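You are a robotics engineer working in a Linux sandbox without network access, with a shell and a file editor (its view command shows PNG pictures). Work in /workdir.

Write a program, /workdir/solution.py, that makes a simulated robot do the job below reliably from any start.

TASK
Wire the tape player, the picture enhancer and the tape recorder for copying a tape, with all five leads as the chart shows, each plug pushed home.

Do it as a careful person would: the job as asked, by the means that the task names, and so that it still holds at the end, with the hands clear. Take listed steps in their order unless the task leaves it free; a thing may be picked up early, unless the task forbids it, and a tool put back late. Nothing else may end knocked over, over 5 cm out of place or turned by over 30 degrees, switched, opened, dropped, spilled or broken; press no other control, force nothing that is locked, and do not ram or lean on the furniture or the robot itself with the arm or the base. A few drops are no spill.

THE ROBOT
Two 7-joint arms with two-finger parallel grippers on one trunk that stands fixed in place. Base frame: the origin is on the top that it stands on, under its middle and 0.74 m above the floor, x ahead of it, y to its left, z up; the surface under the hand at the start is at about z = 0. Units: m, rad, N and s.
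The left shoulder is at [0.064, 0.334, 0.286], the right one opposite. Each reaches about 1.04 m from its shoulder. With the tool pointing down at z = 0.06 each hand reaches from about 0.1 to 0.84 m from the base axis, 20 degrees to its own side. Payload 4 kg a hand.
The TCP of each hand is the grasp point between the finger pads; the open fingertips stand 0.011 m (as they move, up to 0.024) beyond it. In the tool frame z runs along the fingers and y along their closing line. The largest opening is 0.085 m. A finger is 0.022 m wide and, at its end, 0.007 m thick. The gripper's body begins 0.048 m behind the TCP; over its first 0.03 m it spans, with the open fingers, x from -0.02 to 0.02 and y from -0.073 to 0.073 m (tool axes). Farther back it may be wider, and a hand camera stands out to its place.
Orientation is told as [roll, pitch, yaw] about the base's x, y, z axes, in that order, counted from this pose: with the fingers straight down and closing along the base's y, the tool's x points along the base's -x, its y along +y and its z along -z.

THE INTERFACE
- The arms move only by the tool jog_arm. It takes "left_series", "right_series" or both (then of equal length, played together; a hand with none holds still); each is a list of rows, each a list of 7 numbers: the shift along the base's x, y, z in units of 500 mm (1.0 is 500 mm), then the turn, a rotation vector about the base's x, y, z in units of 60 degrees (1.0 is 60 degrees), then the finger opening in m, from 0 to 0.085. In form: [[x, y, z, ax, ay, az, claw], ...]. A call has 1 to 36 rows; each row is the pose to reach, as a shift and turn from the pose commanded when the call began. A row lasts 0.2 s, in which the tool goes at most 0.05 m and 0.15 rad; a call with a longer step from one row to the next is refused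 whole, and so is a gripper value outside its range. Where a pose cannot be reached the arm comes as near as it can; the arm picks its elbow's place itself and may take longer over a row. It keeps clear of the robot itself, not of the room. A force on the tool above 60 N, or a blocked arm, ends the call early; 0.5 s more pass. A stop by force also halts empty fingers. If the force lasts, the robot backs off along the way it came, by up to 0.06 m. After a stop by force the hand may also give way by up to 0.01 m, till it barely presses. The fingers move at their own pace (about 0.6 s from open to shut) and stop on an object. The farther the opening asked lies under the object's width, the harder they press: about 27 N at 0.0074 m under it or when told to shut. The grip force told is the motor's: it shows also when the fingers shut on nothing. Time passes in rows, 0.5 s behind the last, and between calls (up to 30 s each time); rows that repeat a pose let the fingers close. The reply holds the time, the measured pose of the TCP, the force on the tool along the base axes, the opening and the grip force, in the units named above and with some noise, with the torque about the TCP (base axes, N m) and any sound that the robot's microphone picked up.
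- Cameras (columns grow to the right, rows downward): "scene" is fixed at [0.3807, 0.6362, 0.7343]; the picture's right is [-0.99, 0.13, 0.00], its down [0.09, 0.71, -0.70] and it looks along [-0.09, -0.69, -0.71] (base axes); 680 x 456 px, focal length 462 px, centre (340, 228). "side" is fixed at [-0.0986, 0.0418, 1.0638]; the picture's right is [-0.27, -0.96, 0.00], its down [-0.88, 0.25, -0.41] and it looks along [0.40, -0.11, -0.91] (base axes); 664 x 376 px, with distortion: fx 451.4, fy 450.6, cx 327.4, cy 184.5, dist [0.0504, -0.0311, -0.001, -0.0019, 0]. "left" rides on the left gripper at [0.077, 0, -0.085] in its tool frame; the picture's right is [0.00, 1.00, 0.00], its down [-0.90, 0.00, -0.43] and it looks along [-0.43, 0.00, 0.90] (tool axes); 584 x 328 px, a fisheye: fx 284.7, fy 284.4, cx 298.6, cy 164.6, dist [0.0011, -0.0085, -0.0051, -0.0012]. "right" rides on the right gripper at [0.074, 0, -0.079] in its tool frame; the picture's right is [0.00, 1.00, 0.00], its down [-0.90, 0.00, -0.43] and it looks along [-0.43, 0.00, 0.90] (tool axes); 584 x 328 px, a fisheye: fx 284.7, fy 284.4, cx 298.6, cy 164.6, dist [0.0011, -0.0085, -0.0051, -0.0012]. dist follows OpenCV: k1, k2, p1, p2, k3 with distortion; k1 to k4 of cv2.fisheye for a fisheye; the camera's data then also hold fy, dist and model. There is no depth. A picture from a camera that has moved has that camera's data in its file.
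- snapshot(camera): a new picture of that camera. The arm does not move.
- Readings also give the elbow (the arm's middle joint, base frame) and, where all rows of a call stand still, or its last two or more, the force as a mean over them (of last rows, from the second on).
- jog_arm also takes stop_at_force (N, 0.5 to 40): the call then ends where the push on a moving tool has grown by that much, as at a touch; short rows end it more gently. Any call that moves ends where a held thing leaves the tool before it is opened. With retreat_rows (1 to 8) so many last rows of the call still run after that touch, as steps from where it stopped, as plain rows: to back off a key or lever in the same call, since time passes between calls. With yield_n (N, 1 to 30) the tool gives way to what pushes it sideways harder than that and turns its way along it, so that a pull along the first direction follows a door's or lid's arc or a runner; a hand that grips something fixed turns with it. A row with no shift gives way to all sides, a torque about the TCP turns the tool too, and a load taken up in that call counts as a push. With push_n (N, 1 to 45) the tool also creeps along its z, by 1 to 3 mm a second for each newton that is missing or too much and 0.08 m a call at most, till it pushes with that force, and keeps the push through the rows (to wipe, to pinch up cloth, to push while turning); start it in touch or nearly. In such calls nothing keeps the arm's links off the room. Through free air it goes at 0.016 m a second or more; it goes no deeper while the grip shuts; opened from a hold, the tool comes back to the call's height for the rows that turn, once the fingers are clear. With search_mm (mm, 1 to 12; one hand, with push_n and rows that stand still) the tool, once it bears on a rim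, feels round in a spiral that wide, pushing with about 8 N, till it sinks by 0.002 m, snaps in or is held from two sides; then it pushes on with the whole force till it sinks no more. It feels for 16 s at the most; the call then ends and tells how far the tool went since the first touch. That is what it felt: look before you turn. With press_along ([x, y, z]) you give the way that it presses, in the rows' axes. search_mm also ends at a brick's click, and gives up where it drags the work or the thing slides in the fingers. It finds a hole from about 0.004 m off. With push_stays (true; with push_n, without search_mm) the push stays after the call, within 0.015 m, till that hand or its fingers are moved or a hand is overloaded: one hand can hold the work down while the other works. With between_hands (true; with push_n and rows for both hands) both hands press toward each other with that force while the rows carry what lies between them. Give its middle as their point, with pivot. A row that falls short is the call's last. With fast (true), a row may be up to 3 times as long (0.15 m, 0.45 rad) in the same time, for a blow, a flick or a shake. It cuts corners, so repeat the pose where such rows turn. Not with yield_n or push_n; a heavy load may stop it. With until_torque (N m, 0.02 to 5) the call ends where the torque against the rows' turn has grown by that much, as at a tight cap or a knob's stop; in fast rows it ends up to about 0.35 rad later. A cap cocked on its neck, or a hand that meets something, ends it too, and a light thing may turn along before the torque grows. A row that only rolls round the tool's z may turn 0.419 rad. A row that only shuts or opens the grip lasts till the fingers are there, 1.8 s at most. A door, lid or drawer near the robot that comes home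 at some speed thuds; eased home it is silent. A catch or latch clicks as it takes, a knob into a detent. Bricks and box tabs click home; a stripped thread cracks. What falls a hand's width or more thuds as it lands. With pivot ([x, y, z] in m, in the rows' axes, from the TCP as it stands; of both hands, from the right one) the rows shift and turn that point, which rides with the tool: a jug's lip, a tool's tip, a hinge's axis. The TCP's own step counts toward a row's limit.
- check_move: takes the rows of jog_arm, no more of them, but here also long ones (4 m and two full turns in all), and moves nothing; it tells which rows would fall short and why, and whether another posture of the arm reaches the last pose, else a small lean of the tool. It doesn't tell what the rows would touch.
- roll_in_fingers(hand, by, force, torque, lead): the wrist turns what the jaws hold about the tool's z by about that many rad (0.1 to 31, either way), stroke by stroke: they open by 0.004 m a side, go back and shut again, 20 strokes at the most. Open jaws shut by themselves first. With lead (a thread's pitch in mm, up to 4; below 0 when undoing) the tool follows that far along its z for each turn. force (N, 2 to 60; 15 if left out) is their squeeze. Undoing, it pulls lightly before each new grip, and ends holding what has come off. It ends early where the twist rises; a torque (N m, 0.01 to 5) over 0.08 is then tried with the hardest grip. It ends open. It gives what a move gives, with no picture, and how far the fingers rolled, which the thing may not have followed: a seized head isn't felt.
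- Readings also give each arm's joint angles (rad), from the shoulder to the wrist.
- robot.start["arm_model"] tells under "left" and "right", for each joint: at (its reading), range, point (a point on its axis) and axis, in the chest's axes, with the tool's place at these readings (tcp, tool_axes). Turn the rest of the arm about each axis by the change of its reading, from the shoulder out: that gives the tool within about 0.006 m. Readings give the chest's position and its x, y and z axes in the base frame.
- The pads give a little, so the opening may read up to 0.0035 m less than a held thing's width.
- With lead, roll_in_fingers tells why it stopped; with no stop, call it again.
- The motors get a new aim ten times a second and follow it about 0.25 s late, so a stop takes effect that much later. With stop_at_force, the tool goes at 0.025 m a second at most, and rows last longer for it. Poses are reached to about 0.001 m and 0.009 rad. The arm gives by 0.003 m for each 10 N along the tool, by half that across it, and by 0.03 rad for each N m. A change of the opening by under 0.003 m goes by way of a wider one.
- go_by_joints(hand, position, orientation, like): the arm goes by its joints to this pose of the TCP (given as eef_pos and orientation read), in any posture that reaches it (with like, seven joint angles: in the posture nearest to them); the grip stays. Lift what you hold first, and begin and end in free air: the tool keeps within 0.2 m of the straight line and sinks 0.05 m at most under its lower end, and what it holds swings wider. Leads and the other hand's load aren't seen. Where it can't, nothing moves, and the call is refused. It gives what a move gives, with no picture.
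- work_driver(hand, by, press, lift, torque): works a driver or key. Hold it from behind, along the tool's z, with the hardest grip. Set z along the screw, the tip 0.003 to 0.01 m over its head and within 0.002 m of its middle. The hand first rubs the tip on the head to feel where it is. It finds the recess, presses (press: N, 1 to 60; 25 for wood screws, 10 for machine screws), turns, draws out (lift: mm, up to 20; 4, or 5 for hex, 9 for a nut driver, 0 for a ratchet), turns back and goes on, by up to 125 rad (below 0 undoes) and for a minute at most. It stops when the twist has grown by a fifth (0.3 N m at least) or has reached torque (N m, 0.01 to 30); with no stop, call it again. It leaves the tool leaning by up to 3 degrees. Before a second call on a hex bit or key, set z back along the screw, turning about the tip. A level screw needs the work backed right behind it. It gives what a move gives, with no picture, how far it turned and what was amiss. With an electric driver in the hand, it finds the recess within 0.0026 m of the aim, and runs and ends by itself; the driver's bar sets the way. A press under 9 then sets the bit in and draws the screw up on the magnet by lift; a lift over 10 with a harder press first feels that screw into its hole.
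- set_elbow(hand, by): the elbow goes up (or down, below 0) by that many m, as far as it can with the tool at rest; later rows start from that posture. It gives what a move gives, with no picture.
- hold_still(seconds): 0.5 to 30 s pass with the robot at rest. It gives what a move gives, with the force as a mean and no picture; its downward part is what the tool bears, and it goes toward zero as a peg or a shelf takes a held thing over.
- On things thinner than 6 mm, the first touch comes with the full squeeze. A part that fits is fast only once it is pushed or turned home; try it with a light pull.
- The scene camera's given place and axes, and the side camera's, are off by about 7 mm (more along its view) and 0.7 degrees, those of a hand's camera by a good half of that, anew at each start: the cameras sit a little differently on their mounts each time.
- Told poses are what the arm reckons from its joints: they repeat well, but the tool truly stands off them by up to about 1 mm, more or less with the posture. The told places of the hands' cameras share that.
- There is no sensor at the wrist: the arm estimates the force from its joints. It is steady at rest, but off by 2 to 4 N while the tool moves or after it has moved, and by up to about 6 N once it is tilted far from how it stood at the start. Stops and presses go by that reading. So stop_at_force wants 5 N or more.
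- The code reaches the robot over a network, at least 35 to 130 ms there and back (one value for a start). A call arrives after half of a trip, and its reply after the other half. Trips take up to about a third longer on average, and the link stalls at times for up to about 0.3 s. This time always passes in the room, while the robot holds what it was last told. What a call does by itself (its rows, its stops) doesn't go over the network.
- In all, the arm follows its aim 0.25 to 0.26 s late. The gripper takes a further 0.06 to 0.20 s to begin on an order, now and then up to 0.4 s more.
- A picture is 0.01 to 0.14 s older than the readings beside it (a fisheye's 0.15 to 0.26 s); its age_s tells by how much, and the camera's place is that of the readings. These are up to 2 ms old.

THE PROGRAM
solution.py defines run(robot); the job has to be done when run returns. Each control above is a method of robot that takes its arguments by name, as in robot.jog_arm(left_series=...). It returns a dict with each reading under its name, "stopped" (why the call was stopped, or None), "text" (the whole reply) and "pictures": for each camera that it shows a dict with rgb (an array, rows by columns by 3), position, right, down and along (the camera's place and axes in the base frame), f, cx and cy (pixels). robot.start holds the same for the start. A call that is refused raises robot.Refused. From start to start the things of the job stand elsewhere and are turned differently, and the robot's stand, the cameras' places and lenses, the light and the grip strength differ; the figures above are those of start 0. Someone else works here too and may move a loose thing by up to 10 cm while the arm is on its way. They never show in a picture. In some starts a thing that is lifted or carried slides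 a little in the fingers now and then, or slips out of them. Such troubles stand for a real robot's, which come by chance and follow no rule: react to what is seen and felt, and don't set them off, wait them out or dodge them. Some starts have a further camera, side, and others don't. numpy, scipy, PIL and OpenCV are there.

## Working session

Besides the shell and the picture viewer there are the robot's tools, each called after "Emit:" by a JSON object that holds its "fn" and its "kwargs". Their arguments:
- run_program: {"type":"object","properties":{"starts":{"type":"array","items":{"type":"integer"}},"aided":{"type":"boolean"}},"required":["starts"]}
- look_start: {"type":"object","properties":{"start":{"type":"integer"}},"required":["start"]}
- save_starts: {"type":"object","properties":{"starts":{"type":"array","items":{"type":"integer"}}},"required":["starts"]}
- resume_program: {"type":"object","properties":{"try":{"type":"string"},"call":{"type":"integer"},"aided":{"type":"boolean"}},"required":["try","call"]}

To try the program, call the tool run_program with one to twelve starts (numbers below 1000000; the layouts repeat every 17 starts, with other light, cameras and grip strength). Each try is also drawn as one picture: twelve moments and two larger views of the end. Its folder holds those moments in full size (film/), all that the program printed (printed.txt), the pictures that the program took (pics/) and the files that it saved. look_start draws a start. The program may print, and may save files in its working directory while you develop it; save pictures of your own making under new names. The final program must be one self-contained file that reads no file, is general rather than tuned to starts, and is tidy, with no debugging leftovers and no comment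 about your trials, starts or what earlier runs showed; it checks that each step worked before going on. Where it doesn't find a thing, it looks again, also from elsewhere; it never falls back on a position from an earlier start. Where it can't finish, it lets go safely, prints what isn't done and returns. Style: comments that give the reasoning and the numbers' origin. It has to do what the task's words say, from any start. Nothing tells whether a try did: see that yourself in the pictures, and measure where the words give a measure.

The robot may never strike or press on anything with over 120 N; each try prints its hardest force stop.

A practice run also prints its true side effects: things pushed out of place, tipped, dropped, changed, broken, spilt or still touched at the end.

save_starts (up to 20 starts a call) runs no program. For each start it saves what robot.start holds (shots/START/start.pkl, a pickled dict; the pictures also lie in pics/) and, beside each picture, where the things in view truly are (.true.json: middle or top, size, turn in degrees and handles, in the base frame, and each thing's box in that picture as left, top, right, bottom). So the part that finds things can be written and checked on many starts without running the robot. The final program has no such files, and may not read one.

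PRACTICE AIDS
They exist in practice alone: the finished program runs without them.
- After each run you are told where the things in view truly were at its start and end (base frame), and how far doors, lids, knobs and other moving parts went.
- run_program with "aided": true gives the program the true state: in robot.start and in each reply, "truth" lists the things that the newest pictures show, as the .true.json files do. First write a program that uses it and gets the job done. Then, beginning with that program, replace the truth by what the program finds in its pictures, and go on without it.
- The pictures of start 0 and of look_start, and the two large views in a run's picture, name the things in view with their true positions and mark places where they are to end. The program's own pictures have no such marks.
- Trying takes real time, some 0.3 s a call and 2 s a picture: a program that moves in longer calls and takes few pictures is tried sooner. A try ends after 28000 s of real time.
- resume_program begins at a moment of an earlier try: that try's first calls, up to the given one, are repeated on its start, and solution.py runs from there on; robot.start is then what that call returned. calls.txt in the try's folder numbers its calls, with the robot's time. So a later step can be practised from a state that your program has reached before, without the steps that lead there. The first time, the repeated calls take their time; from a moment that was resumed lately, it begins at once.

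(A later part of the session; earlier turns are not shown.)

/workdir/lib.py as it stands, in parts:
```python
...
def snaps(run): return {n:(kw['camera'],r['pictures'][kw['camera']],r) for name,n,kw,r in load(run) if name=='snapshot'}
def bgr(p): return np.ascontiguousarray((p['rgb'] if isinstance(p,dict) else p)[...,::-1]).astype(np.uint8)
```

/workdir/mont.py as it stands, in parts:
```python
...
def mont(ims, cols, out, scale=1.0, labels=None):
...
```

```bash
cd /workdir && cat src/30_view.py src/40_sockets.py
```

```text
# ---------------------------------------------------------------------------------------------
# Pictures
# ---------------------------------------------------------------------------------------------

def sample(image, pixels):
    """The image's values at these (column, row) places, interpolated; 0 outside."""
    flat = np.asarray(pixels, np.float32).reshape(-1, 2)
    width = 1024   # cv2.remap takes no long lists, so they are folded
    grid = np.zeros((len(flat) // width + 1, width, 2), np.float32)
    grid.reshape(-1, 2)[:len(flat)] = flat
    values = cv2.remap(image, grid, None, cv2.INTER_LINEAR).reshape(-1, *image.shape[2:])
    return values[:len(flat)].reshape(np.shape(pixels)[:-1] + image.shape[2:])


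class View:
    """A picture with its camera's model."""

    def __init__(self, picture, camera):
        self.camera = camera
        self.rgb = picture["rgb"].astype(np.float32)
        axes = np.c_[picture["right"], picture["down"], picture["along"]]
        self.told = pose(picture["position"], turn(rotvec(axes)))
        self.focal = np.array([picture["f"], picture.get("fy", picture["f"])])
        self.centre = np.array([picture["cx"], picture["cy"]])
        self.fisheye = picture.get("model") == "fisheye"
        self.dist = picture.get("dist", np.zeros(5))

    @property
    def frame(self):
        return self.told @ self.camera.correction

    def project(self, points):
        x, y, z = np.moveaxis(inward(self.frame, points), -1, 0)
        radius = np.hypot(x, y) + 1e-12
        if self.fisheye:
            angle = np.minimum(np.arctan2(radius, z), 1.4)
            scale = angle * np.polyval([*self.dist[::-1], 1], angle ** 2) / radius
            u, v = x * scale, y * scale
        else:
            k1, k2, p1, p2, k3 = self.dist
            z = np.maximum(z, radius / 1.4)   # keeps what is beside or behind out of the picture
            x, y, r2 = x / z, y / z, (radius / z) ** 2
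            scale = 1 + r2 * (k1 + r2 * (k2 + r2 * k3))
            u = x * scale + 2 * p1 * x * y + p2 * (r2 + 2 * x * x)
            v = y * scale + p1 * (r2 + 2 * y * y) + 2 * p2 * x * y
        return np.stack([u, v], -1) * self.focal + self.centre

    def colour_at(self, points):
        return sample(self.rgb, self.project(points))


class Camera:
    """What is learnt about a camera: how it really sits on its mount, and its colour cast."""

    def __init__(self, name):
        self.name = name
        self.correction = np.eye(4)


# ---------------------------------------------------------------------------------------------
# Sockets and devices
# ---------------------------------------------------------------------------------------------

class Device:
    def __init__(self, name, x, y, yaw):
        self.name = name
        self.size, self.sockets = np.array(DEVICES[name][0]), DEVICES[name][1]
        self.place = np.array([x, y, yaw])
        self.frame = pose([x, y, 0], turn(EZ * yaw))

    def socket(self, label):
        return outward(self.frame, [SOCKET_INSET - self.size[0] / 2, self.sockets[label][1],
                                    self.size[2]])

    def distance(self, points):
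        return box_distance(inward(self.frame, points), self.size * [0.5, 0.5, 1])


def ring_colour(rgb):
    r, g, b = rgb
    if b > 1.15 * r:
        return "blue"
    if g < 0.6 * r or g - b < 0.5 * (r - g) > 0.12 * r:
        return "red"
    return "yellow" if b < 0.55 * r else "white"


def find_rings(view, height):
    """Bright rings of a socket's size on dark ground at this height: (place, colour)."""
    cell = 0.0015
    x, y = np.mgrid[0.15:0.72:cell, -0.7:0.7:cell]
    plane = np.stack([x, y, np.full_like(x, height)], -1)
    top = view.colour_at(plane)
    radius = np.hypot(*np.mgrid[-11:12, -11:12]) * cell
    ring = ((radius > 0.004) & (radius < RING_RADIUS)).astype(np.float32)
    # Brightness shows the white ring; strength of colour shows the others even under glare.
    shown = 2 * top.max(2) - top.min(2)
    match = cv2.matchTemplate(shown, cv2.GaussianBlur(ring, (0, 0), 1.0), cv2.TM_CCOEFF_NORMED)
    middle = (radius > 0.0055) & (radius < RING_RADIUS - 0.002)
    peaks = np.argwhere((match > 0.72) & (match == ndimage.maximum_filter(match, 15)))
    colours = [top[i:i + 23, j:j + 23][middle].mean(0) for i, j in peaks]
    return [(plane[i + 11, j + 11], ring_colour(rgb))
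            for (i, j), rgb in zip(peaks, colours) if rgb.max() > 35]


def fit_device(name, rings):
    """The device's place that most rings agree with; None if no two do.
    The order of the colours tells the player from the recorder."""
    model = Device(name, 0, 0, 0)
    sockets = [(model.socket(label), colour) for label, (colour, _) in model.sockets.items()]
    best, best_score = None, 0
    for (a, colour_a), (b, colour_b) in itertools.combinations(sockets, 2):
        for (p, colour_p), (q, colour_q) in itertools.permutations(rings, 2):
            if (colour_p, colour_q) != (colour_a, colour_b) or abs(norm(p - q) - norm(a - b)) > 0.005:
                continue
            yaw = wrap(heading(p - q) - heading(a - b))
            if abs(yaw) > 0.8:   # the fronts face the robot
                continue
            device = Device(name, *((p + q) / 2 - turn(EZ * yaw) @ (a + b) / 2)[:2], yaw)
            score = sum(np.sqrt(sum(ramp(norm(outward(device.frame, s) - r), 0.016, 0)
                                    for r, seen in rings if seen == colour))
                        for s, colour in sockets)
            if score > best_score:
                best, best_score = device, score
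    return best


def ring_centre(view, guess, least=0.5):
    """The middle of the ring near `guess`, from its outer edge; None if under the share
    `least` of that edge shows. A plug or a cable may cover the rest."""
    angles = np.linspace(0, 2 * np.pi, 64, endpoint=False)
    spokes = np.c_[np.cos(angles), np.sin(angles), 0 * angles]
    centre = np.array(guess, float)
    for reach in (0.007, 0.003, 0.002):
        radii = RING_RADIUS + np.arange(-reach, reach, 0.0002)
        rgb = view.colour_at(centre + spokes[:, None] * radii[:, None])
        fall = -ndimage.gaussian_filter1d(rgb.max(2), 2, axis=1, order=1, mode="nearest")
        weight = np.maximum(fall - 0.6 * fall.max(1, keepdims=True), 0) + 1e-9
        weight *= np.abs(np.arange(len(radii)) - fall.argmax(1)[:, None]) < 8
        edge = centre + spokes * (weight @ radii / weight.sum(1))[:, None]
        edge = edge[fall.max(1) > 1.0]
        if len(edge) < least * len(spokes):
            return None
        grid = np.linspace(-reach, reach, 21)
        tries = centre + np.stack(np.meshgrid(grid, grid, [0.0]), -1).reshape(-1, 3)
        votes = ramp(np.abs(norm(edge - tries[:, None]) - RING_RADIUS), 0.0012, 0).sum(1)
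        centre, radius = tries[votes.argmax()], RING_RADIUS
        for tolerance in (0.001, 0.0006, 0.0005):
            near = edge[np.abs(norm(edge - centre) - radius) < tolerance]
            rows = np.r_[np.c_[unit(near - centre)[:, :2], np.ones(len(near))], [[0, 0, 2]]]
            step = np.linalg.lstsq(rows, np.r_[norm(near - centre) - RING_RADIUS, 0], rcond=None)[0]
            centre, radius = centre + [*step[:2], 0], RING_RADIUS + step[2]
    return centre if len(near) >= least * len(spokes) else None


def calibrate(views, devices):
    """Fits the hand cameras' mounts and the devices' places to the rings in views from many
    sides. Gives the devices, and the mean miss in pixels."""
    cameras = list({view.camera.name: view.camera for view in views}.values())
    sightings = []
    for view in views:
        found = [(name, label, ring_centre(view, device.socket(label), 0.7))
                 for name, device in devices.items() for label in device.sockets]
        found = [(name, label, view.project(at)) for name, label, at in found if at is not None]
        if found:
            sightings.append((view, found))

    def unpack(x):
        for camera, error in zip(cameras, x[3 * len(devices):].reshape(-1, 6)):
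            camera.correction = pose(error[:3], turn(error[3:]))
        return {name: Device(name, *x[3 * i:3 * i + 3]) for i, name in enumerate(devices)}

    def misses(x):
        placed = unpack(x)
        parts = [(view.project([placed[name].socket(label) for name, label, _ in found])
                  - [pixel for *_, pixel in found]).ravel() for view, found in sightings]
        # The mounts are said to be off by some 4 mm and 0.4 degrees, a ring's middle is good
        # to some 0.4 pixels.
        mounts = 0.4 * x[3 * len(devices):] / np.tile([0.004] * 3 + [0.007] * 3, len(cameras))
        return np.concatenate(parts + [mounts])

    first = np.concatenate([d.place for d in devices.values()] + [np.zeros(6 * len(cameras))])
    fit = least_squares(misses, first, loss="soft_l1", f_scale=0.7, x_scale=0.01)
    return unpack(fit.x), np.abs(fit.fun).mean()
```

```bash
cd /workdir && cat src/60_body.py exp/dev.py exp/e2.py
```

```text
# ---------------------------------------------------------------------------------------------
# Moving without touching
# ---------------------------------------------------------------------------------------------

WIDE_OPEN = 0.085
JOINT_SLACK = 0.10     # rad; nearer to a joint's end the arm swings its elbow on its own
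JOINT_WEIGHT = np.array([1.5, 2, 1.5, 1.5, 1, 1, 0.8])   # big joints swing more of the arm
PARKED = np.array([0, -0.15, 0, 1.25, 0, 1.8, 0])        # upper arm upright, hand 0.55 m high


class Setback(Exception):
    """A step did not work; the caller looks afresh and tries again."""


class Room:
    """What the arms must keep off."""

    def __init__(self, devices):
        self.devices = devices
        # The table is square to the robot and stands in a corner, with the row of devices in
        # the middle of its 1.25 m width. The chart on its stand is right behind them.
        middle = np.mean([d.place[:2] for d in devices.values()], 0)
        self.wall = middle[1] - 0.60
        self.back = middle[0] + 0.20
        self.chart = np.array([middle[0] + 0.19, middle[1], 0.0])

    def furniture(self, points):
        """Distance from the walls (a lamp hangs high on the back one), the chart and the robot's
        own camera mast with its foot and head."""
        return np.minimum.reduce([
            points[..., 1] - self.wall, self.back - 0.15 * ramp(points[..., 2], 0.55, 0.75) - points[..., 0],
            box_distance(points - self.chart, (0.06, 0.25, 0.38)),
            box_distance(points - [-0.025, 0, 0], (0.10, 0.045, 0.115)),
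            segment_distance(points, (-0.01, 0, 0.11), (-0.17, 0, 0.73)) - 0.025,
            norm(points - [-0.14, 0, 0.83]) - 0.10])

    def work(self, points):
        """Distance from the table and the devices."""
        return np.minimum.reduce([points[..., 2]] + [d.distance(points) for d in self.devices.values()])


class Body:
    """The robot: its readings, its cameras, and moves that are checked before they are made."""

    def __init__(self, robot):
        self.robot, self.reading = robot, robot.start
        chest = pose(robot.start["chest position"], np.eye(3))   # the trunk is fixed and upright
        self.arms = {h: Arm(robot.start["arm_model"][h], chest) for h in HANDS}
        self.cameras = {name: Camera(name) for name in robot.start["pictures"]}
        self.opening = {h: WIDE_OPEN for h in HANDS}
        self.first_views = [View(picture, self.cameras[name])
                            for name, picture in robot.start["pictures"].items()]
        self.told_mount = {view.camera.name: np.linalg.inv(self.tool(view.camera.name)) @ view.told
                           for view in self.first_views if view.camera.name in HANDS}
        self.room = None
        self.random = np.random.default_rng(0)

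    def tool(self, hand):
        axes = Rotation.from_euler("xyz", self.reading[hand + "_orientation"]).as_matrix()
        return pose(self.reading[hand + "_eef_pos"], axes @ FINGERS_DOWN)

    def joints(self, hand):
        return np.array(self.reading[hand + "_joint angles"])

    def gap(self, hand):
        return self.reading[hand + "_finger_gap"]

    def force(self, hand):
        return np.array(self.reading.get(hand + "_mean force", self.reading[hand + "_wrist_force"]))

    # Checks

    def shape(self, hand, q):
        """The whole arm as balls, the hand coarsely: centres for each posture, and radii."""
        arm = self.arms[hand]
        points, _, tool = arm.forward(q)
        balls = np.array([(0, 0, -0.21, 0.043), (0, 0, -0.16, 0.043), (-0.008, 0, -0.11, 0.05),
                          (0.058, 0.022, -0.153, 0.03), (0.058, -0.022, -0.153, 0.03),
                          (0.08, 0, -0.097, 0.027), (0, 0.04, -0.06, 0.035), (0, -0.04, -0.06, 0.035),
                          (0, 0, -0.005, 0.03)])
        centres = tool[:, None, :3, 3] + balls[:, :3] @ tool[:, :3, :3].transpose(0, 2, 1)
        return (np.concatenate([arm.link_centres(points), centres], 1),
                np.r_[arm.radii, balls[:, 3]], tool)

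    def spare(self, hand, q, other=None):
        """For each posture, the room that is left beyond a safe distance from the furniture,
        from the other arm (at posture `other`) and from the arm's own column; and the same for
        the links above the hand from the table and the devices. Below 0 the posture won't do."""
        centres, radii, _ = self.shape(hand, q)
        links, column = len(Arm.LINKS), Arm.COLUMN
        if other is None:
            other = self.joints(OTHER[hand])
        rival, _, _ = self.shape(OTHER[hand], other[None])
        moving, size = centres[:, column:], radii[column:]
        squares = (moving ** 2).sum(-1)[..., None] + (rival[0] ** 2).sum(-1) - 2 * moving @ rival[0].T
        between = np.sqrt(np.abs(squares)) - size[:, None] - radii
        own = (norm(centres[:, links - 2:, None] - centres[:, None, :column + 2])
               - radii[links - 2:, None] - radii[:column + 2])
        return np.minimum.reduce([
            (self.room.furniture(moving) - size).min(1) - 0.018,
            (self.room.work(centres[:, column:links]) - radii[column:links]).min(1) - 0.008,
            between.min((1, 2)) - 0.025, own.min((1, 2)) - 0.02,
            0.2 * (self.arms[hand].slack(q) - JOINT_SLACK)])

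    def spare_aloft(self, hand, q):
        """The same, and with the hand well above the table, the devices and plugs in them."""
        centres, radii, _ = self.shape(hand, q)
        height = (self.room.work(centres) - radii)[:, len(Arm.LINKS):].min(1)
        return np.minimum(self.spare(hand, q), height - 0.045)

    def rehearse(self, hand, q, paths, other=None):
        """Follows each path of poses from its posture: (least room to spare, last posture)."""
        least = np.full(len(q), np.inf)
        q, alive = q.copy(), np.arange(len(q))
        for k in range(max(map(len, paths), default=0)):
            alive = np.array([i for i in alive if k < len(paths[i]) and least[i] > -0.03], int)
            if not len(alive):
                break
            q[alive], left = self.arms[hand].follow(q[alive], np.array([paths[i][k] for i in alive]), 2)
            spare = np.where(left < 0.003, self.spare(hand, q[alive], other), -1)
            least[alive] = np.minimum(least[alive], spare)
        return least, q

    # Moves

    def jog(self, hand, path, **options):
        """Plays the poses as rows. They are told from the measured pose, so that the arm's
        small standing error is taken out as well."""
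        here = self.tool(hand)
        for first in range(0, len(path), 36):
            part = path[first:first + 36]
            rows = [[*(p[:3, 3] - here[:3, 3]) / 0.5,
                     *rotvec(p[:3, :3] @ here[:3, :3].T) / np.radians(60), self.opening[hand]]
                    for p in part]
            self.reading = self.robot.jog_arm(**{hand + "_series": np.array(rows).tolist()}, **options)
            if self.reading["stopped"]:
                break
            here = part[-1]
        return self.reading["stopped"]

    def move(self, hand, *poses, step=0.04, **options):
        """Goes through the poses on straight lines; ends at rest, ready for a picture."""
        path = steps_through([self.tool(hand), *poses], step)
        q = self.joints(hand)[None]
        # Plans keep the safe distances; the real arm may use up a part of them.
        if self.rehearse(hand, q, [path])[0][0] < min(self.spare(hand, q)[0] - 0.003, -0.012):
            raise Setback("the arm has no room for that move")
        stopped = self.jog(hand, path + path[-1:], **options)
        if not options and (stopped or np.abs(self.tool(hand) - path[-1]).max() > 0.03):
            raise Setback(f"the {hand} arm did not get there ({stopped})")
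        return stopped

    def grip(self, hand, opening):
        self.opening[hand] = opening
        self.jog(hand, [self.tool(hand)] * 2)

    def route(self, hand, goals):
        """Postures that lead on clear straight lines of the joints to one of the goals, the
        earlier the better; or None."""
        arm, first = self.arms[hand], self.joints(hand)

        def clear(*corners):
            line = np.concatenate([np.linspace(a, b, int(np.abs(b - a).max() / 0.04) + 2)
                                   for a, b in zip(corners, corners[1:])])
            spare = self.spare_aloft(hand, line)
            # An end that is itself close to something may be left or reached, no more.
            count = np.arange(len(line))
            allowed = np.minimum(min(0, spare[0]) * ramp(count, 16, 8),
                                 min(0, spare[-1]) * ramp(count[::-1], 16, 8))
            return (spare >= allowed - 0.003).all()

        def raised(q):
            return arm.follow(q[None], shifted(arm.forward(q[None])[2][0], 0.12 * EZ), 4)[0][0]

        for goal in goals:
            if clear(first, goal):
                return [goal]
        for goal in goals:
            a, b = raised(first), raised(goal)
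            for vias in ([a], [b], [a, b]):
                if clear(first, *vias, goal):
                    return vias + [goal]
        for goal in goals[:3]:
            a, b = raised(first), raised(goal)
            vias = (a + (b - a) * self.random.uniform(0.2, 0.8, (1500, 1))
                    + self.random.normal(size=(1500, 7)) * self.random.uniform(0.1, 0.8, (1500, 1)))
            vias = vias[self.spare_aloft(hand, vias) > 0.01]
            effort = norm((vias - a) * JOINT_WEIGHT) + norm((vias - b) * JOINT_WEIGHT)
            for via in vias[np.argsort(effort)[:600:3]]:
                for corners in ([via], [a, via, b]):
                    if clear(first, *corners, goal):
                        return corners + [goal]
        return None

    def travel(self, hand, *goals):
        """Takes the empty hand through free air to one of these postures."""
        arm, route = self.arms[hand], self.route(hand, goals)
        if route is None:
            raise Setback(f"no clear way for the {hand} arm")
        while route:
            line = np.linspace(self.joints(hand), route[0], 13)
            tools = arm.forward(line)[2]
            way = tools[:, :3, 3]
            # Beyond its bounds go_by_joints would take a way of its own, unchecked here.
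            if (segment_distance(way, way[0], way[-1]).max() > 0.12
                    or way[:, 2].min() < min(way[0, 2], way[-1, 2]) - 0.035):
                route.insert(0, line[6])
                continue
            target = route.pop(0)
            if np.abs(target - line[0]).max() < 0.01:
                continue
            angles = Rotation.from_matrix(tools[-1, :3, :3] @ FINGERS_DOWN).as_euler("xyz")
            try:
                self.reading = self.robot.go_by_joints(hand=hand, position=way[-1].tolist(),
                                                       orientation=angles.tolist(), like=target.tolist())
            except self.robot.Refused as refusal:
                raise Setback(f"the {hand} arm refused: {refusal}")
            if self.reading["stopped"] or np.abs(self.joints(hand) - target).max() > 0.4:
                raise Setback(f"the {hand} arm did not get there ({self.reading['stopped']})")

    def view(self, name):
        return View(self.robot.snapshot(camera=name)["pictures"][name], self.cameras[name])

    def mount(self, hand):
        """The hand camera's pose in tool axes."""
        return self.told_mount[hand] @ self.cameras[hand].correction

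    def park(self, hand):
        """Draws the arm up over its own column, where it is in nobody's way."""
        if np.abs(self.joints(hand) - PARKED)[:6].max() > 0.1:
            self.travel(hand, np.r_[PARKED[:6], np.clip(self.joints(hand)[6], -2, 2)])

    def look_at(self, hand, target, eyes, tops=None):
        """A picture of the target from one of the places `eyes`, the one that is nearest for
        the arm. `tops` are the directions that the picture's top may point in."""
        if tops is None:
            tops = [level(a) for a in np.arange(0, 2 * np.pi, np.pi / 6)]
        goals = []
        for eye, top in itertools.product(eyes, tops):
            along = unit(target - eye)
            right = unit(np.cross(along, top))
            # The fingers hide the picture's foot, so the target is put above its middle.
            axes = np.c_[right, np.cross(along, right), along] @ turn(-0.17 * EX)
            goals.append(pose(eye, axes) @ np.linalg.inv(self.mount(hand)))
        _, q = self.arms[hand].postures(goals)
        q = q[self.spare_aloft(hand, q) > 0.005]
        effort = norm((q - self.joints(hand)) * JOINT_WEIGHT)
        self.travel(hand, *q[np.argsort(effort)[:12]])
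        self.jog(hand, [self.tool(hand)])   # a picture is up to 0.26 s old
        return self.view(hand)


# ======================= development harness (not part of the program) =======================
import pickle, time
np.set_printoptions(precision=4,suppress=True,linewidth=170)
class Spy:
    def __init__(s,robot):
        s.r=robot; s.Refused=robot.Refused; s.start=dict(robot.start); s.n=0; s.last=s.start; s.f=open('log.pkl','wb'); s.verbose=False; s.tag=''
        pickle.dump(('start',0,{},s.start),s.f)
    def __getattr__(s,name):
        def call(**kw):
            r=getattr(s.r,name)(**kw); s.n+=1
            if name=='snapshot':
                r['last']={k:v for k,v in s.last.items() if k not in('pictures','truth','text','arm_model')}; r['tag']=s.tag
                r['pictures'][kw['camera']]['n']=s.n
            elif name!='check_move':
                s.last=r
                h=kw.get('hand') or ('left' if 'left_series' in kw else 'right')
                extra=[l for l in r['text'].split('\n') if not any(k in l for k in ('chest','allow a turn','time:','left_','right_','so far'))]
                if s.verbose or extra: print('   #%d %.1f'%(s.n,r['time']),name,h,r[h+'_eef_pos'],'F',r.get(h+'_mean force',r[h+'_wrist_force']),'gap',r[h+'_finger_gap'],*(['dq',np.abs(np.array(kw['like'])-r[h+'_joint angles']).max().round(3)] if 'like' in kw else []),*extra)
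            pickle.dump((name,s.n,kw,r),s.f); s.f.flush()
            return r
        return call
def gpose(face,axis,alpha=np.radians(60),depth=0.006,back=0.0155):
    up=unit(EZ-axis*axis[2]); z=axis*np.sin(alpha)-up*np.cos(alpha); x=axis*np.cos(alpha)+up*np.sin(alpha)
    corner=face-axis*back-up*depth
    return pose(corner+x*PAD_HALF-z*PAD_END,np.c_[x,np.cross(z,x),z])
def goto(b,h,goals,score=None):
    i,q=b.arms[h].postures(goals); sp=b.spare_aloft(h,q)
    c=np.abs(q-b.joints(h)).max(1)-30*np.minimum(sp,0.04)
    k=c.argmin(); assert sp[k]>-0.01,sp[k]
    b.travel(h,q[k]); b.jog(h,[b.tool(h)])
def run(robot):
    robot=Spy(robot); robot.verbose=True; b=Body(robot)
    V=[View(robot.start['pictures'][h],b.cameras[h]) for h in HANDS]
    mount={h:np.linalg.inv(b.tool(h))@v.told for h,v in zip(HANDS,V)}
    dev={n:fit_device(n,[r for v in V for r in find_rings(v,DEVICES[n][0][2])]) for n in DEVICES}
    b.room=Room(dev)
    for h,s,n in(('right',-1,'recorder'),('left',1,'player')):
        c=dev[n].socket('SOUND 1'); b.park(OTHER[h])
        V.append(b.look_at(h,c+[-0.04,0,0],[c+[-0.05,0,0.22]],[-EX,EX,level(3),level(-3)]))
        V.append(b.look_at(h,c,[c+[-0.03,-s*0.07,0.19]],[s*EY]))
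        V.append(b.look_at(h,c,[c+[-0.03,s*0.17,0.14]],[s*EY]))
        V.append(b.look_at(h,c,[c+[-0.1,-s*0.14,0.14]],[np.array([-.1,-s*.14,0])]))
    b.park('right')
    b.view('left');b.view('left')
    for k in range(3):
        dev,miss=calibrate(V,dev); print(miss,[d.place for d in dev.values()],[(b.cameras[h].correction[:3,3],rotvec(b.cameras[h].correction[:3,:3])) for h in HANDS])
    T=robot.start['truth']
    def plug(col,k):
        P=sorted([t['centre'] for t in T if t['name']==col+' plug'],key=lambda c:-c[1])[k]
        C=np.array([t for t in T if t['name']==col+' lead'][0]['corners']); c=C[norm(C-P).argmin()]
        ax=unit((np.array(P)-c)*[1,1,0]); f=np.array(P)+ax*0.014; f[2]=0.0065; return f,ax
    h='left'; f,ax=plug('yellow',0); G=gpose(f,ax)
    b.travel(h,b.arms[h].follow(np.array([[1.1,1.0,0.8,2.07,0.3,0.9,-2.3]]),shifted(G,0.09*EZ),8)[0][0]); b.grip(h,0.026); b.view(h)
    b.move(h,shifted(G,0.02*EZ)); b.view(h)
    b.move(h,shifted(G,-0.004*EZ),step=0.002,stop_at_force=6); print('touch dz',b.tool(h)[2,3]-G[2,3])
    b.move(h,shifted(G,0.0005*EZ)); b.view(h)
    b.grip(h,0.0); b.view(h); print(b.tool(h)-G)
    G=b.tool(h); fh,ah=inward(G,f),G[:3,:3].T@ax
    b.move(h,shifted(G,0.05*EZ)); b.view(h)
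    S=dev['player'].socket('VIDEO OUT')
    R=turn(EZ*0.3)@turn(np.cross(EZ,ax)*np.pi/2)@G[:3,:3]; I=pose(S-R@fh,R)
    b.move(h,shifted(G,0.13*EZ),shifted(I,0.06*EZ)); b.view(h); b.view('scene'); b.view('side')
    b.move(h,shifted(I,0.02*EZ)); b.view(h)
    b.look_at('right',S+[0,0,0.03],[S+[-0.16,-0.14,0.12],S+[-0.2,-0.1,0.12],S+[-0.1,-0.2,0.15],S+[-0.2,-0.2,0.15]])
    b.move(h,shifted(I,0.013*EZ)); b.view(h); b.view('right'); print(b.tool(h)-I)
    pickle.dump((I,S,fh,ah),open('I.pkl','wb'))
    for z in (0.011,0.009,0.007,0.005,0.003,0.001,-0.001,-0.003,-0.005):
        b.jog(h,[shifted(b.tool(h),-0.002*EZ)]*3); print(z,(b.tool(h)-I)[:3,3])
        if abs(b.force(h)[2])>22: break
    b.view(h); b.view('right')
```

```bash
cd /workdir && cat lib.py show.py mont.py vis.py ed.py mock.py mk.sh
```

```text
import glob,pickle,time,sys,json
for f in sorted(glob.glob('/workdir/src/*.py')): exec(compile(open(f).read(),f,'exec'))
np.set_printoptions(precision=4,suppress=True,linewidth=170)
from mont import mont
def start(s): return pickle.load(open(f'/workdir/shots/{s}/start.pkl','rb'))
def load(run):
    d=sorted(glob.glob('/workdir/runs/%03d_*'%run))[0] if isinstance(run,int) else run
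    out=[]
    with open(d+'/log.pkl','rb') as f:
        while True:
            try: out.append(pickle.load(f))
            except Exception: break
    return out
def snaps(run): return {n:(kw['camera'],r['pictures'][kw['camera']],r) for name,n,kw,r in load(run) if name=='snapshot'}
def bgr(p): return np.ascontiguousarray((p['rgb'] if isinstance(p,dict) else p)[...,::-1]).astype(np.uint8)
from lib import *
# show.py run cols scale n1 n2 ... (or a-b ranges)
S=snaps(int(sys.argv[1])); ns=[]
for a in sys.argv[4:]:
    if '-' in a: lo,hi=map(int,a.split('-')); ns+=[n for n in S if lo<=n<=hi]
    else: ns.append(int(a))
mont([bgr(S[n][1]) for n in ns],int(sys.argv[2]),'tmp/a.png',float(sys.argv[3]),labels=['%d %s %s'%(n,S[n][0],S[n][2]['tag']) for n in ns])
import sys, cv2, numpy as np
def mont(ims, cols, out, scale=1.0, labels=None):
    ims=[cv2.imread(i) if isinstance(i,str) else i for i in ims]
    ims=[cv2.resize(i,None,fx=scale,fy=scale,interpolation=cv2.INTER_CUBIC if scale>1 else cv2.INTER_AREA) if scale!=1 else i.copy() for i in ims]
    h=max(i.shape[0] for i in ims); w=max(i.shape[1] for i in ims)
    rows=(len(ims)+cols-1)//cols
    M=np.zeros((rows*h,cols*w,3),np.uint8)
    for k,i in enumerate(ims):
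        if labels: cv2.putText(i,str(labels[k]),(4,16),0,0.55,(0,255,255),2)
        M[k//cols*h:k//cols*h+i.shape[0],k%cols*w:k%cols*w+i.shape[1]]=i
    cv2.imwrite(out,M)
if __name__=='__main__':
    import os
    mont(sys.argv[4:],int(sys.argv[2]),sys.argv[1],float(sys.argv[3]),labels=[p.replace('.png','').replace('/pics/',' ').replace('shots/','')[-22:] for p in sys.argv[4:]])
import numpy as np, cv2, pickle
from mont import mont
def project(p,P):
    d=np.asarray(P)-p['position']; x=d@p['right']; y=d@p['down']; z=d@p['along']
    if p.get('model')=='fisheye':
        r=np.hypot(x,y)+1e-12; t=np.arctan2(r,z); k=p['dist']; t=np.minimum(t,1.4);t2=t*t
        s=t*(1+t2*(k[0]+t2*(k[1]+t2*(k[2]+t2*k[3]))))/r; u,v=x*s,y*s
    else:
        u,v=x/z,y/z
        if 'dist' in p:
            k1,k2,p1,p2,k3=p['dist']; r2=u*u+v*v; s=1+r2*(k1+r2*(k2+r2*k3))
            u,v=u*s+2*p1*u*v+p2*(r2+2*u*u),v*s+p1*(r2+2*v*v)+2*p2*u*v
    return np.stack([p['f']*u+p['cx'],p.get('fy',p['f'])*v+p['cy']],-1)
def ortho(p,o,ex,ey,ur,vr,res,grid=None):
    U,V=np.meshgrid(np.arange(ur[0],ur[1],res),np.arange(vr[0],vr[1],res))
    uv=project(p,np.array(o)+U[...,None]*np.array(ex)+V[...,None]*np.array(ey)).astype(np.float32)
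    im=cv2.remap(p['rgb'][...,::-1],uv[...,0],uv[...,1],cv2.INTER_CUBIC)
    if grid:
        ov=im.copy()
        for g in np.arange(np.ceil(ur[0]/grid),ur[1]/grid):
            c=int(round((g*grid-ur[0])/res)); cv2.line(ov,(c,0),(c,9999),(255,255,0),1); cv2.putText(im,'%d'%round(g*grid*1000),(c+2,12),0,0.4,(0,255,255),1)
        for g in np.arange(np.ceil(vr[0]/grid),vr[1]/grid):
            c=int(round((g*grid-vr[0])/res)); cv2.line(ov,(0,c),(9999,c),(255,255,0),1); cv2.putText(im,'%d'%round(g*grid*1000),(2,c-2),0,0.4,(0,255,255),1)
        im=cv2.addWeighted(im,0.75,ov,0.25,0)
    return im
import re
def sub(f,a,b,n=1):
    f=f if '/' in f else __import__('glob').glob('/workdir/src/'+f+'*')[0]
    s=open(f).read(); assert s.count(a)>=1,('missing',a[:70]); assert n!=1 or s.count(a)==1,('many',a[:70]); open(f,'w').write(s.replace(a,b))
def between(f,a,b,new):
    """replaces from a up to (not including) b"""
    f=f if '/' in f else __import__('glob').glob('/workdir/src/'+f+'*')[0]
    s=open(f).read(); i=s.index(a); j=len(s) if b is None else s.index(b,i+1); open(f,'w').write(s[:i]+new+s[j:])
import sys,runpy,pickle,json,glob,os,numpy as np
from scipy.spatial.transform import Rotation
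M=runpy.run_path('/workdir/solution.py'); globals().update({k:v for k,v in M.items() if not k.startswith('__')})
class Mock:
    class Refused(Exception): pass
    def __init__(s,n):
        s.start=pickle.load(open(f'/workdir/shots/{n}/start.pkl','rb'))
        T={}
        for f in glob.glob(f'/workdir/shots/{n}/pics/*.true.json'):
            for t in json.load(open(f))['things']: T[(t['name'],tuple(t['centre']))]=t
        s.start['truth']=list(T.values())
        s.arms={h:Arm(s.start['arm_model'][h],pose(s.start['chest position'],np.eye(3))) for h in HANDS}
        s.q={h:np.array(s.start[h+'_joint angles']) for h in HANDS}; s.t=0; s.g={h:0.085 for h in HANDS}
    def T(s,h): return s.arms[h].forward(s.q[h][None])[2][0]
    def rd(s):
        r=dict(s.start); r['pictures']={}; r['text']=''; r['time']=s.t
        for h in HANDS:
            T=s.T(h); r[h+'_eef_pos']=T[:3,3].round(4).tolist(); r[h+'_orientation']=Rotation.from_matrix(T[:3,:3]@FINGERS_DOWN).as_euler('xyz').tolist(); r[h+'_joint angles']=s.q[h].tolist(); r[h+'_finger_gap']=max(s.g[h],0.011)
        return r
    def jog_arm(s,**kw):
        for h in HANDS:
            T=s.T(h)
            for row in kw.get(h+'_series',[]):
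                s.q[h]=s.arms[h].follow(s.q[h][None],pose(T[:3,3]+np.array(row[:3])*.5,turn(np.array(row[3:6])*np.pi/3)@T[:3,:3]),3)[0][0]; s.t+=0.2; s.g[h]=row[6]
        s.t+=0.6; return s.rd()
    def go_by_joints(s,hand,position,orientation,like):
        s.t+=0.7+np.abs(s.q[hand]-like).max()*2.8; s.q[hand]=np.array(like); return s.rd()
    def hold_still(s,seconds): s.t+=seconds; return s.rd()
    def snapshot(s,camera): return {'pictures':{camera:dict(s.start['pictures'][camera])},'text':'','truth':s.start['truth']}
if __name__=='__main__':
    os.chdir('/workdir/tmp'); run(Mock(int(sys.argv[1])))
#!/bin/bash
# mk.sh [exp files]: concatenates the sources (and development extras) into solution.py
cd /workdir; cat src/*.py "$@" > solution.py; python3 -m py_compile solution.py; date
```

```bash
cd /workdir && python3 show.py 5 3 1.1 35-68; tail -45 runs/005*/printed.txt | cut -c1-200
```

```text
   #28 79.9 jog_arm left [0.436, 0.1834, 0.1903] F [1.86, -0.13, 0.25] gap 0.0851
0.1526023760073518 [array([ 0.5202,  0.2188, -0.0011]), array([ 0.5109, -0.2348, -0.065 ]), array([0.482 , 0.0043, 0.0048])] [(array([0.0041, 0.0039, 0.0036]), array([-0.0014,  0.0001,  0.0043])), (ar
0.22468975321369425 [array([ 0.5198,  0.2195, -0.0002]), array([ 0.5108, -0.2346, -0.0647]), array([0.4818, 0.0052, 0.0061])] [(array([0.0048, 0.0037, 0.0041]), array([-0.0017, -0.0002,  0.0044])), (a
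0.22171264387309456 [array([ 0.5198,  0.2195, -0.    ]), array([ 0.5108, -0.2346, -0.0646]), array([0.4818, 0.0051, 0.0065])] [(array([0.0048, 0.0038, 0.0041]), array([-0.0013, -0.0002,  0.0043])), (a
   #32 91.5 go_by_joints left [0.3538, 0.3802, 0.232] F [1.6, 1.1, 1.3] gap 0.0851 dq 0.013
   #33 93.2 go_by_joints left [0.3535, 0.3808, 0.1122] F [3.1, -0.6, 2.3] gap 0.0851 dq 0.019
   #34 94.8 jog_arm left [0.3536, 0.3808, 0.1123] F [3.74, 0.53, 2.21] gap 0.0256
   #36 96.1 jog_arm left [0.3538, 0.3802, 0.0415] F [1.3, 0.2, 0.7] gap 0.0256
   #38 99.3 jog_arm left [0.3538, 0.3803, 0.0218] F [1.0, 2.3, 3.3] gap 0.0256 stopped in row 12 (left hand): the force on the tool changed by as much as was asked; the commanded pose now lies on the 
touch dz -0.00012627944162882723
   #39 100.3 jog_arm left [0.3535, 0.3802, 0.0226] F [0.9, 2.1, 3.2] gap 0.0256
   #41 101.7 jog_arm left [0.3535, 0.3803, 0.0225] F [1.08, 1.47, 2.36] gap 0.0128
[[-0.0035 -0.0003 -0.0055 -0.0003]
 [-0.0035  0.0065  0.0016 -0.0001]
 [ 0.0019  0.0005  0.0033  0.0006]
 [ 0.      0.      0.      0.    ]]
   #43 103.0 jog_arm left [0.3536, 0.3805, 0.072] F [0.6, -0.6, -0.6] gap 0.0128
   #45 107.2 jog_arm left [0.4596, 0.1594, 0.166] F [-0.6, -0.4, -0.1] gap 0.0128
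   #49 108.8 jog_arm left [0.4588, 0.1598, 0.1257] F [-0.8, 2.3, -2.6] gap 0.0128
   #51 112.5 go_by_joints right [0.4187, -0.0054, 0.4258] F [0.4, 1.2, -2.1] gap 0.0851 dq 0.009
   #52 116.1 go_by_joints right [0.4269, 0.0526, 0.2205] F [1.1, 1.2, -1.0] gap 0.0851 dq 0.038
   #53 116.9 jog_arm right [0.4271, 0.0526, 0.2207] F [0.9, 1.21, -1.02] gap 0.0851
   #55 118.0 jog_arm left [0.4589, 0.1597, 0.1186] F [-2.2, 0.9, 1.1] gap 0.0128
[[ 0.0011 -0.0006  0.0054 -0.0002]
 [-0.0008  0.0018 -0.0001  0.0002]
 [-0.0019  0.0048  0.0011  0.0129]
 [ 0.      0.      0.      0.    ]]
   #58 119.5 jog_arm left [0.4593, 0.1596, 0.1159] F [-1.47, 2.34, 0.23] gap 0.0128
0.011 [0.0002 0.0001 0.0102]
   #59 120.7 jog_arm left [0.4595, 0.1597, 0.1145] F [-1.62, 2.19, -0.1] gap 0.0128
0.009 [0.0004 0.0002 0.0088]
   #60 121.9 jog_arm left [0.4591, 0.1595, 0.1136] F [-1.09, 2.13, 1.58] gap 0.0128
0.007 [-0.     -0.      0.0079]
   #61 123.2 jog_arm left [0.4591, 0.1597, 0.112] F [-1.47, 2.34, 4.05] gap 0.0128
0.005 [-0.      0.0002  0.0063]
   #62 124.4 jog_arm left [0.4591, 0.1597, 0.111] F [-2.4, 2.48, 4.97] gap 0.0128
0.003 [-0.      0.0002  0.0053]
   #63 125.6 jog_arm left [0.4591, 0.1597, 0.11] F [-3.32, 2.55, 7.21] gap 0.0128
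0.001 [-0.      0.0002  0.0043]
   #64 126.8 jog_arm left [0.459, 0.1598, 0.1088] F [-4.18, 3.0, 9.8] gap 0.0128
-0.001 [-0.0001  0.0003  0.0031]
   #65 128.1 jog_arm left [0.4592, 0.1596, 0.1063] F [-2.68, 3.08, 8.54] gap 0.0128 heard: snap
-0.003 [0.0001 0.0001 0.0006]
   #66 129.3 jog_arm left [0.4592, 0.1596, 0.1049] F [-2.2, 3.25, 8.98] gap 0.0128
-0.005 [ 0.0001  0.0001 -0.0008]
```

View /workdir/tmp/a.png

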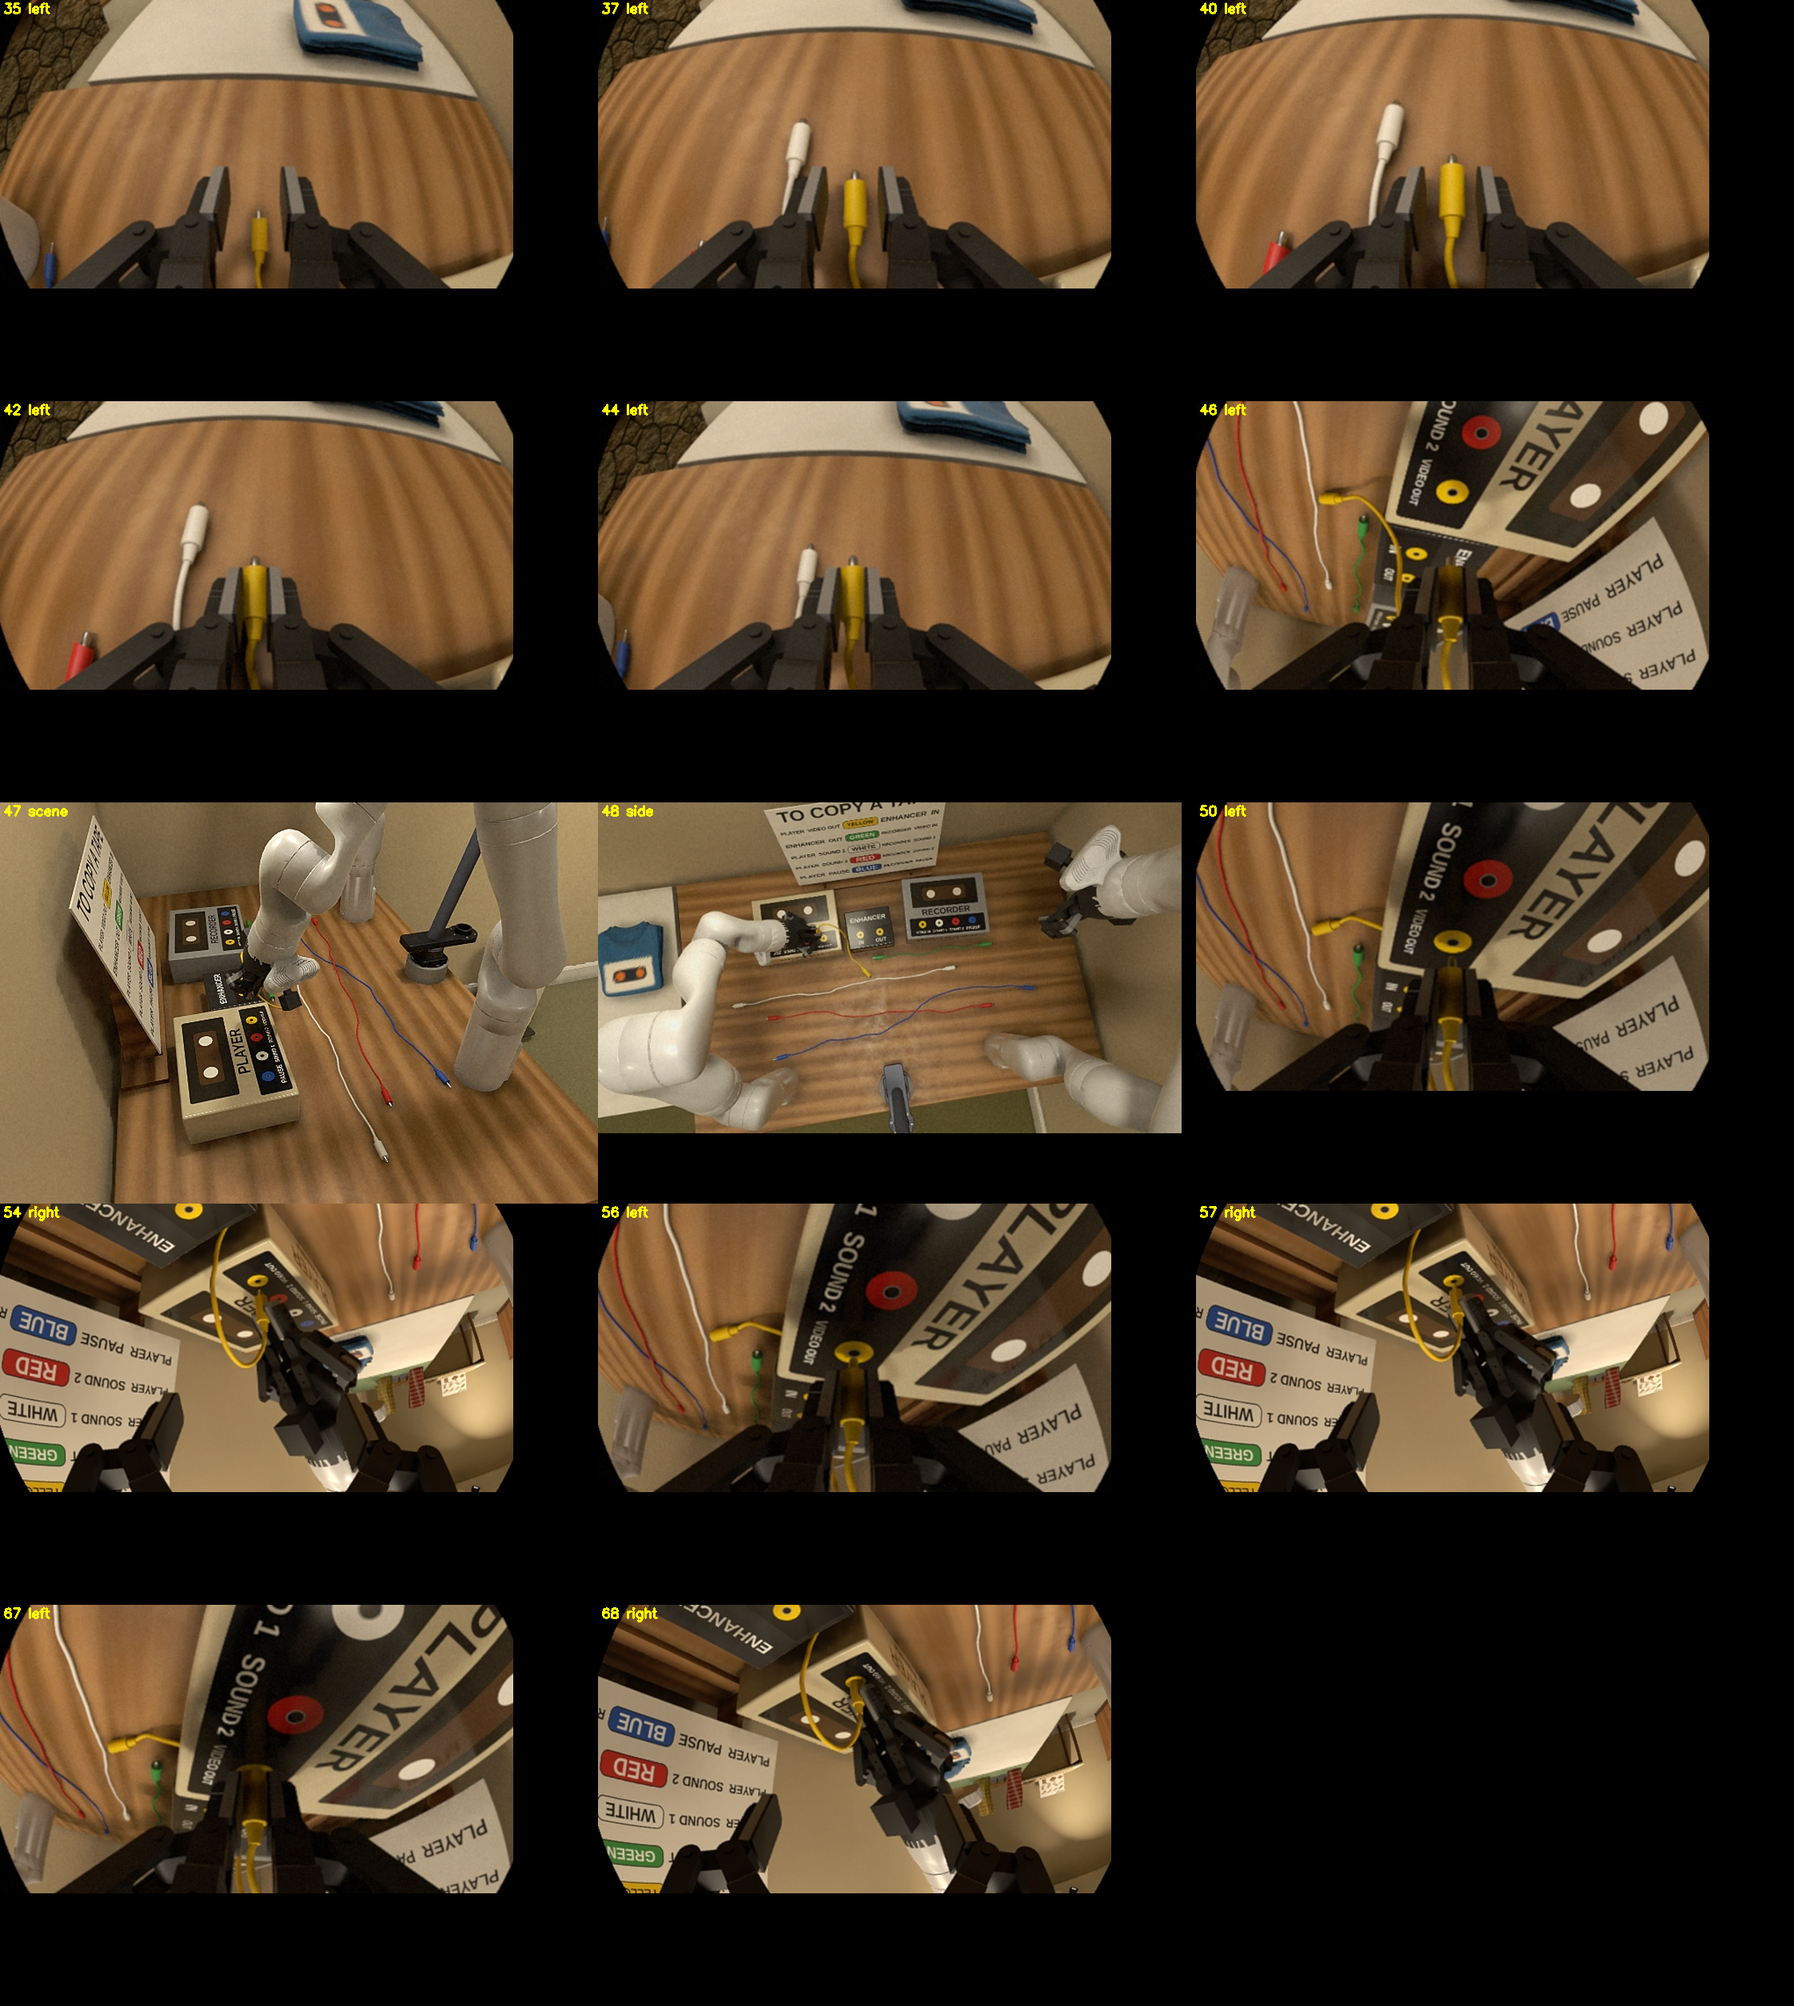

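View /workdir/start0/pics/000_scene.png

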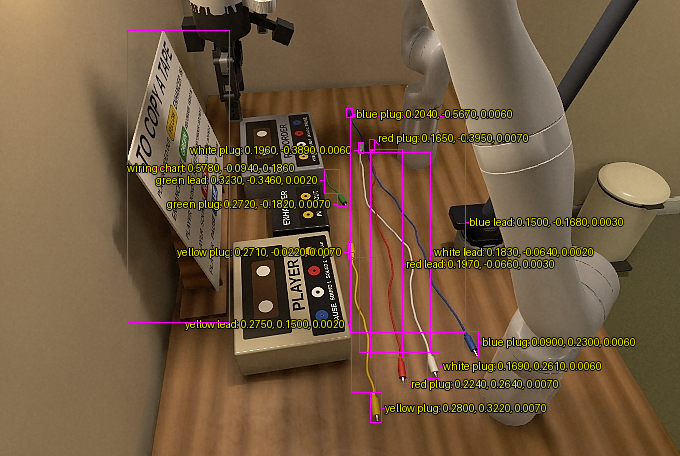

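```bash
cd /workdir && cat > t2.py <<'E'
from lib import *
S=snaps(5)
ims=[]
for n,(x0,y0) in ((40,(230,150)),(42,(230,150)),(46,(230,150)),(56,(230,150)),(67,(230,150)),(54,(220,60)),(57,(220,60)),(68,(220,60))):
    ims.append(bgr(S[n][1])[y0:y0+178,x0:x0+130])
mont(ims,4,'tmp/a.png',3.6)
E
python3 t2.py; cat runs/005*/calls.txt | tail -32; ls runs/005*
```

```text
37 96.2 s snapshot
38 99.3 s jog_arm
39 100.3 s jog_arm
40 100.4 s snapshot
41 101.7 s jog_arm
42 101.8 s snapshot
43 103.0 s jog_arm
44 103.1 s snapshot
45 107.2 s jog_arm
46 107.3 s snapshot
47 107.4 s snapshot
48 107.5 s snapshot
49 108.8 s jog_arm
50 108.9 s snapshot
51 112.5 s go_by_joints
52 116.1 s go_by_joints
53 116.9 s jog_arm
54 117.0 s snapshot
55 118.0 s jog_arm
56 118.1 s snapshot
57 118.3 s snapshot
58 119.5 s jog_arm
59 120.7 s jog_arm
60 121.9 s jog_arm
61 123.2 s jog_arm
62 124.4 s jog_arm
63 125.6 s jog_arm
64 126.8 s jog_arm
65 128.1 s jog_arm
66 129.3 s jog_arm
67 129.4 s snapshot
68 129.5 s snapshot
I.pkl
calls.txt
film
film.png
log.pkl
pics
printed.txt
solution.py
```

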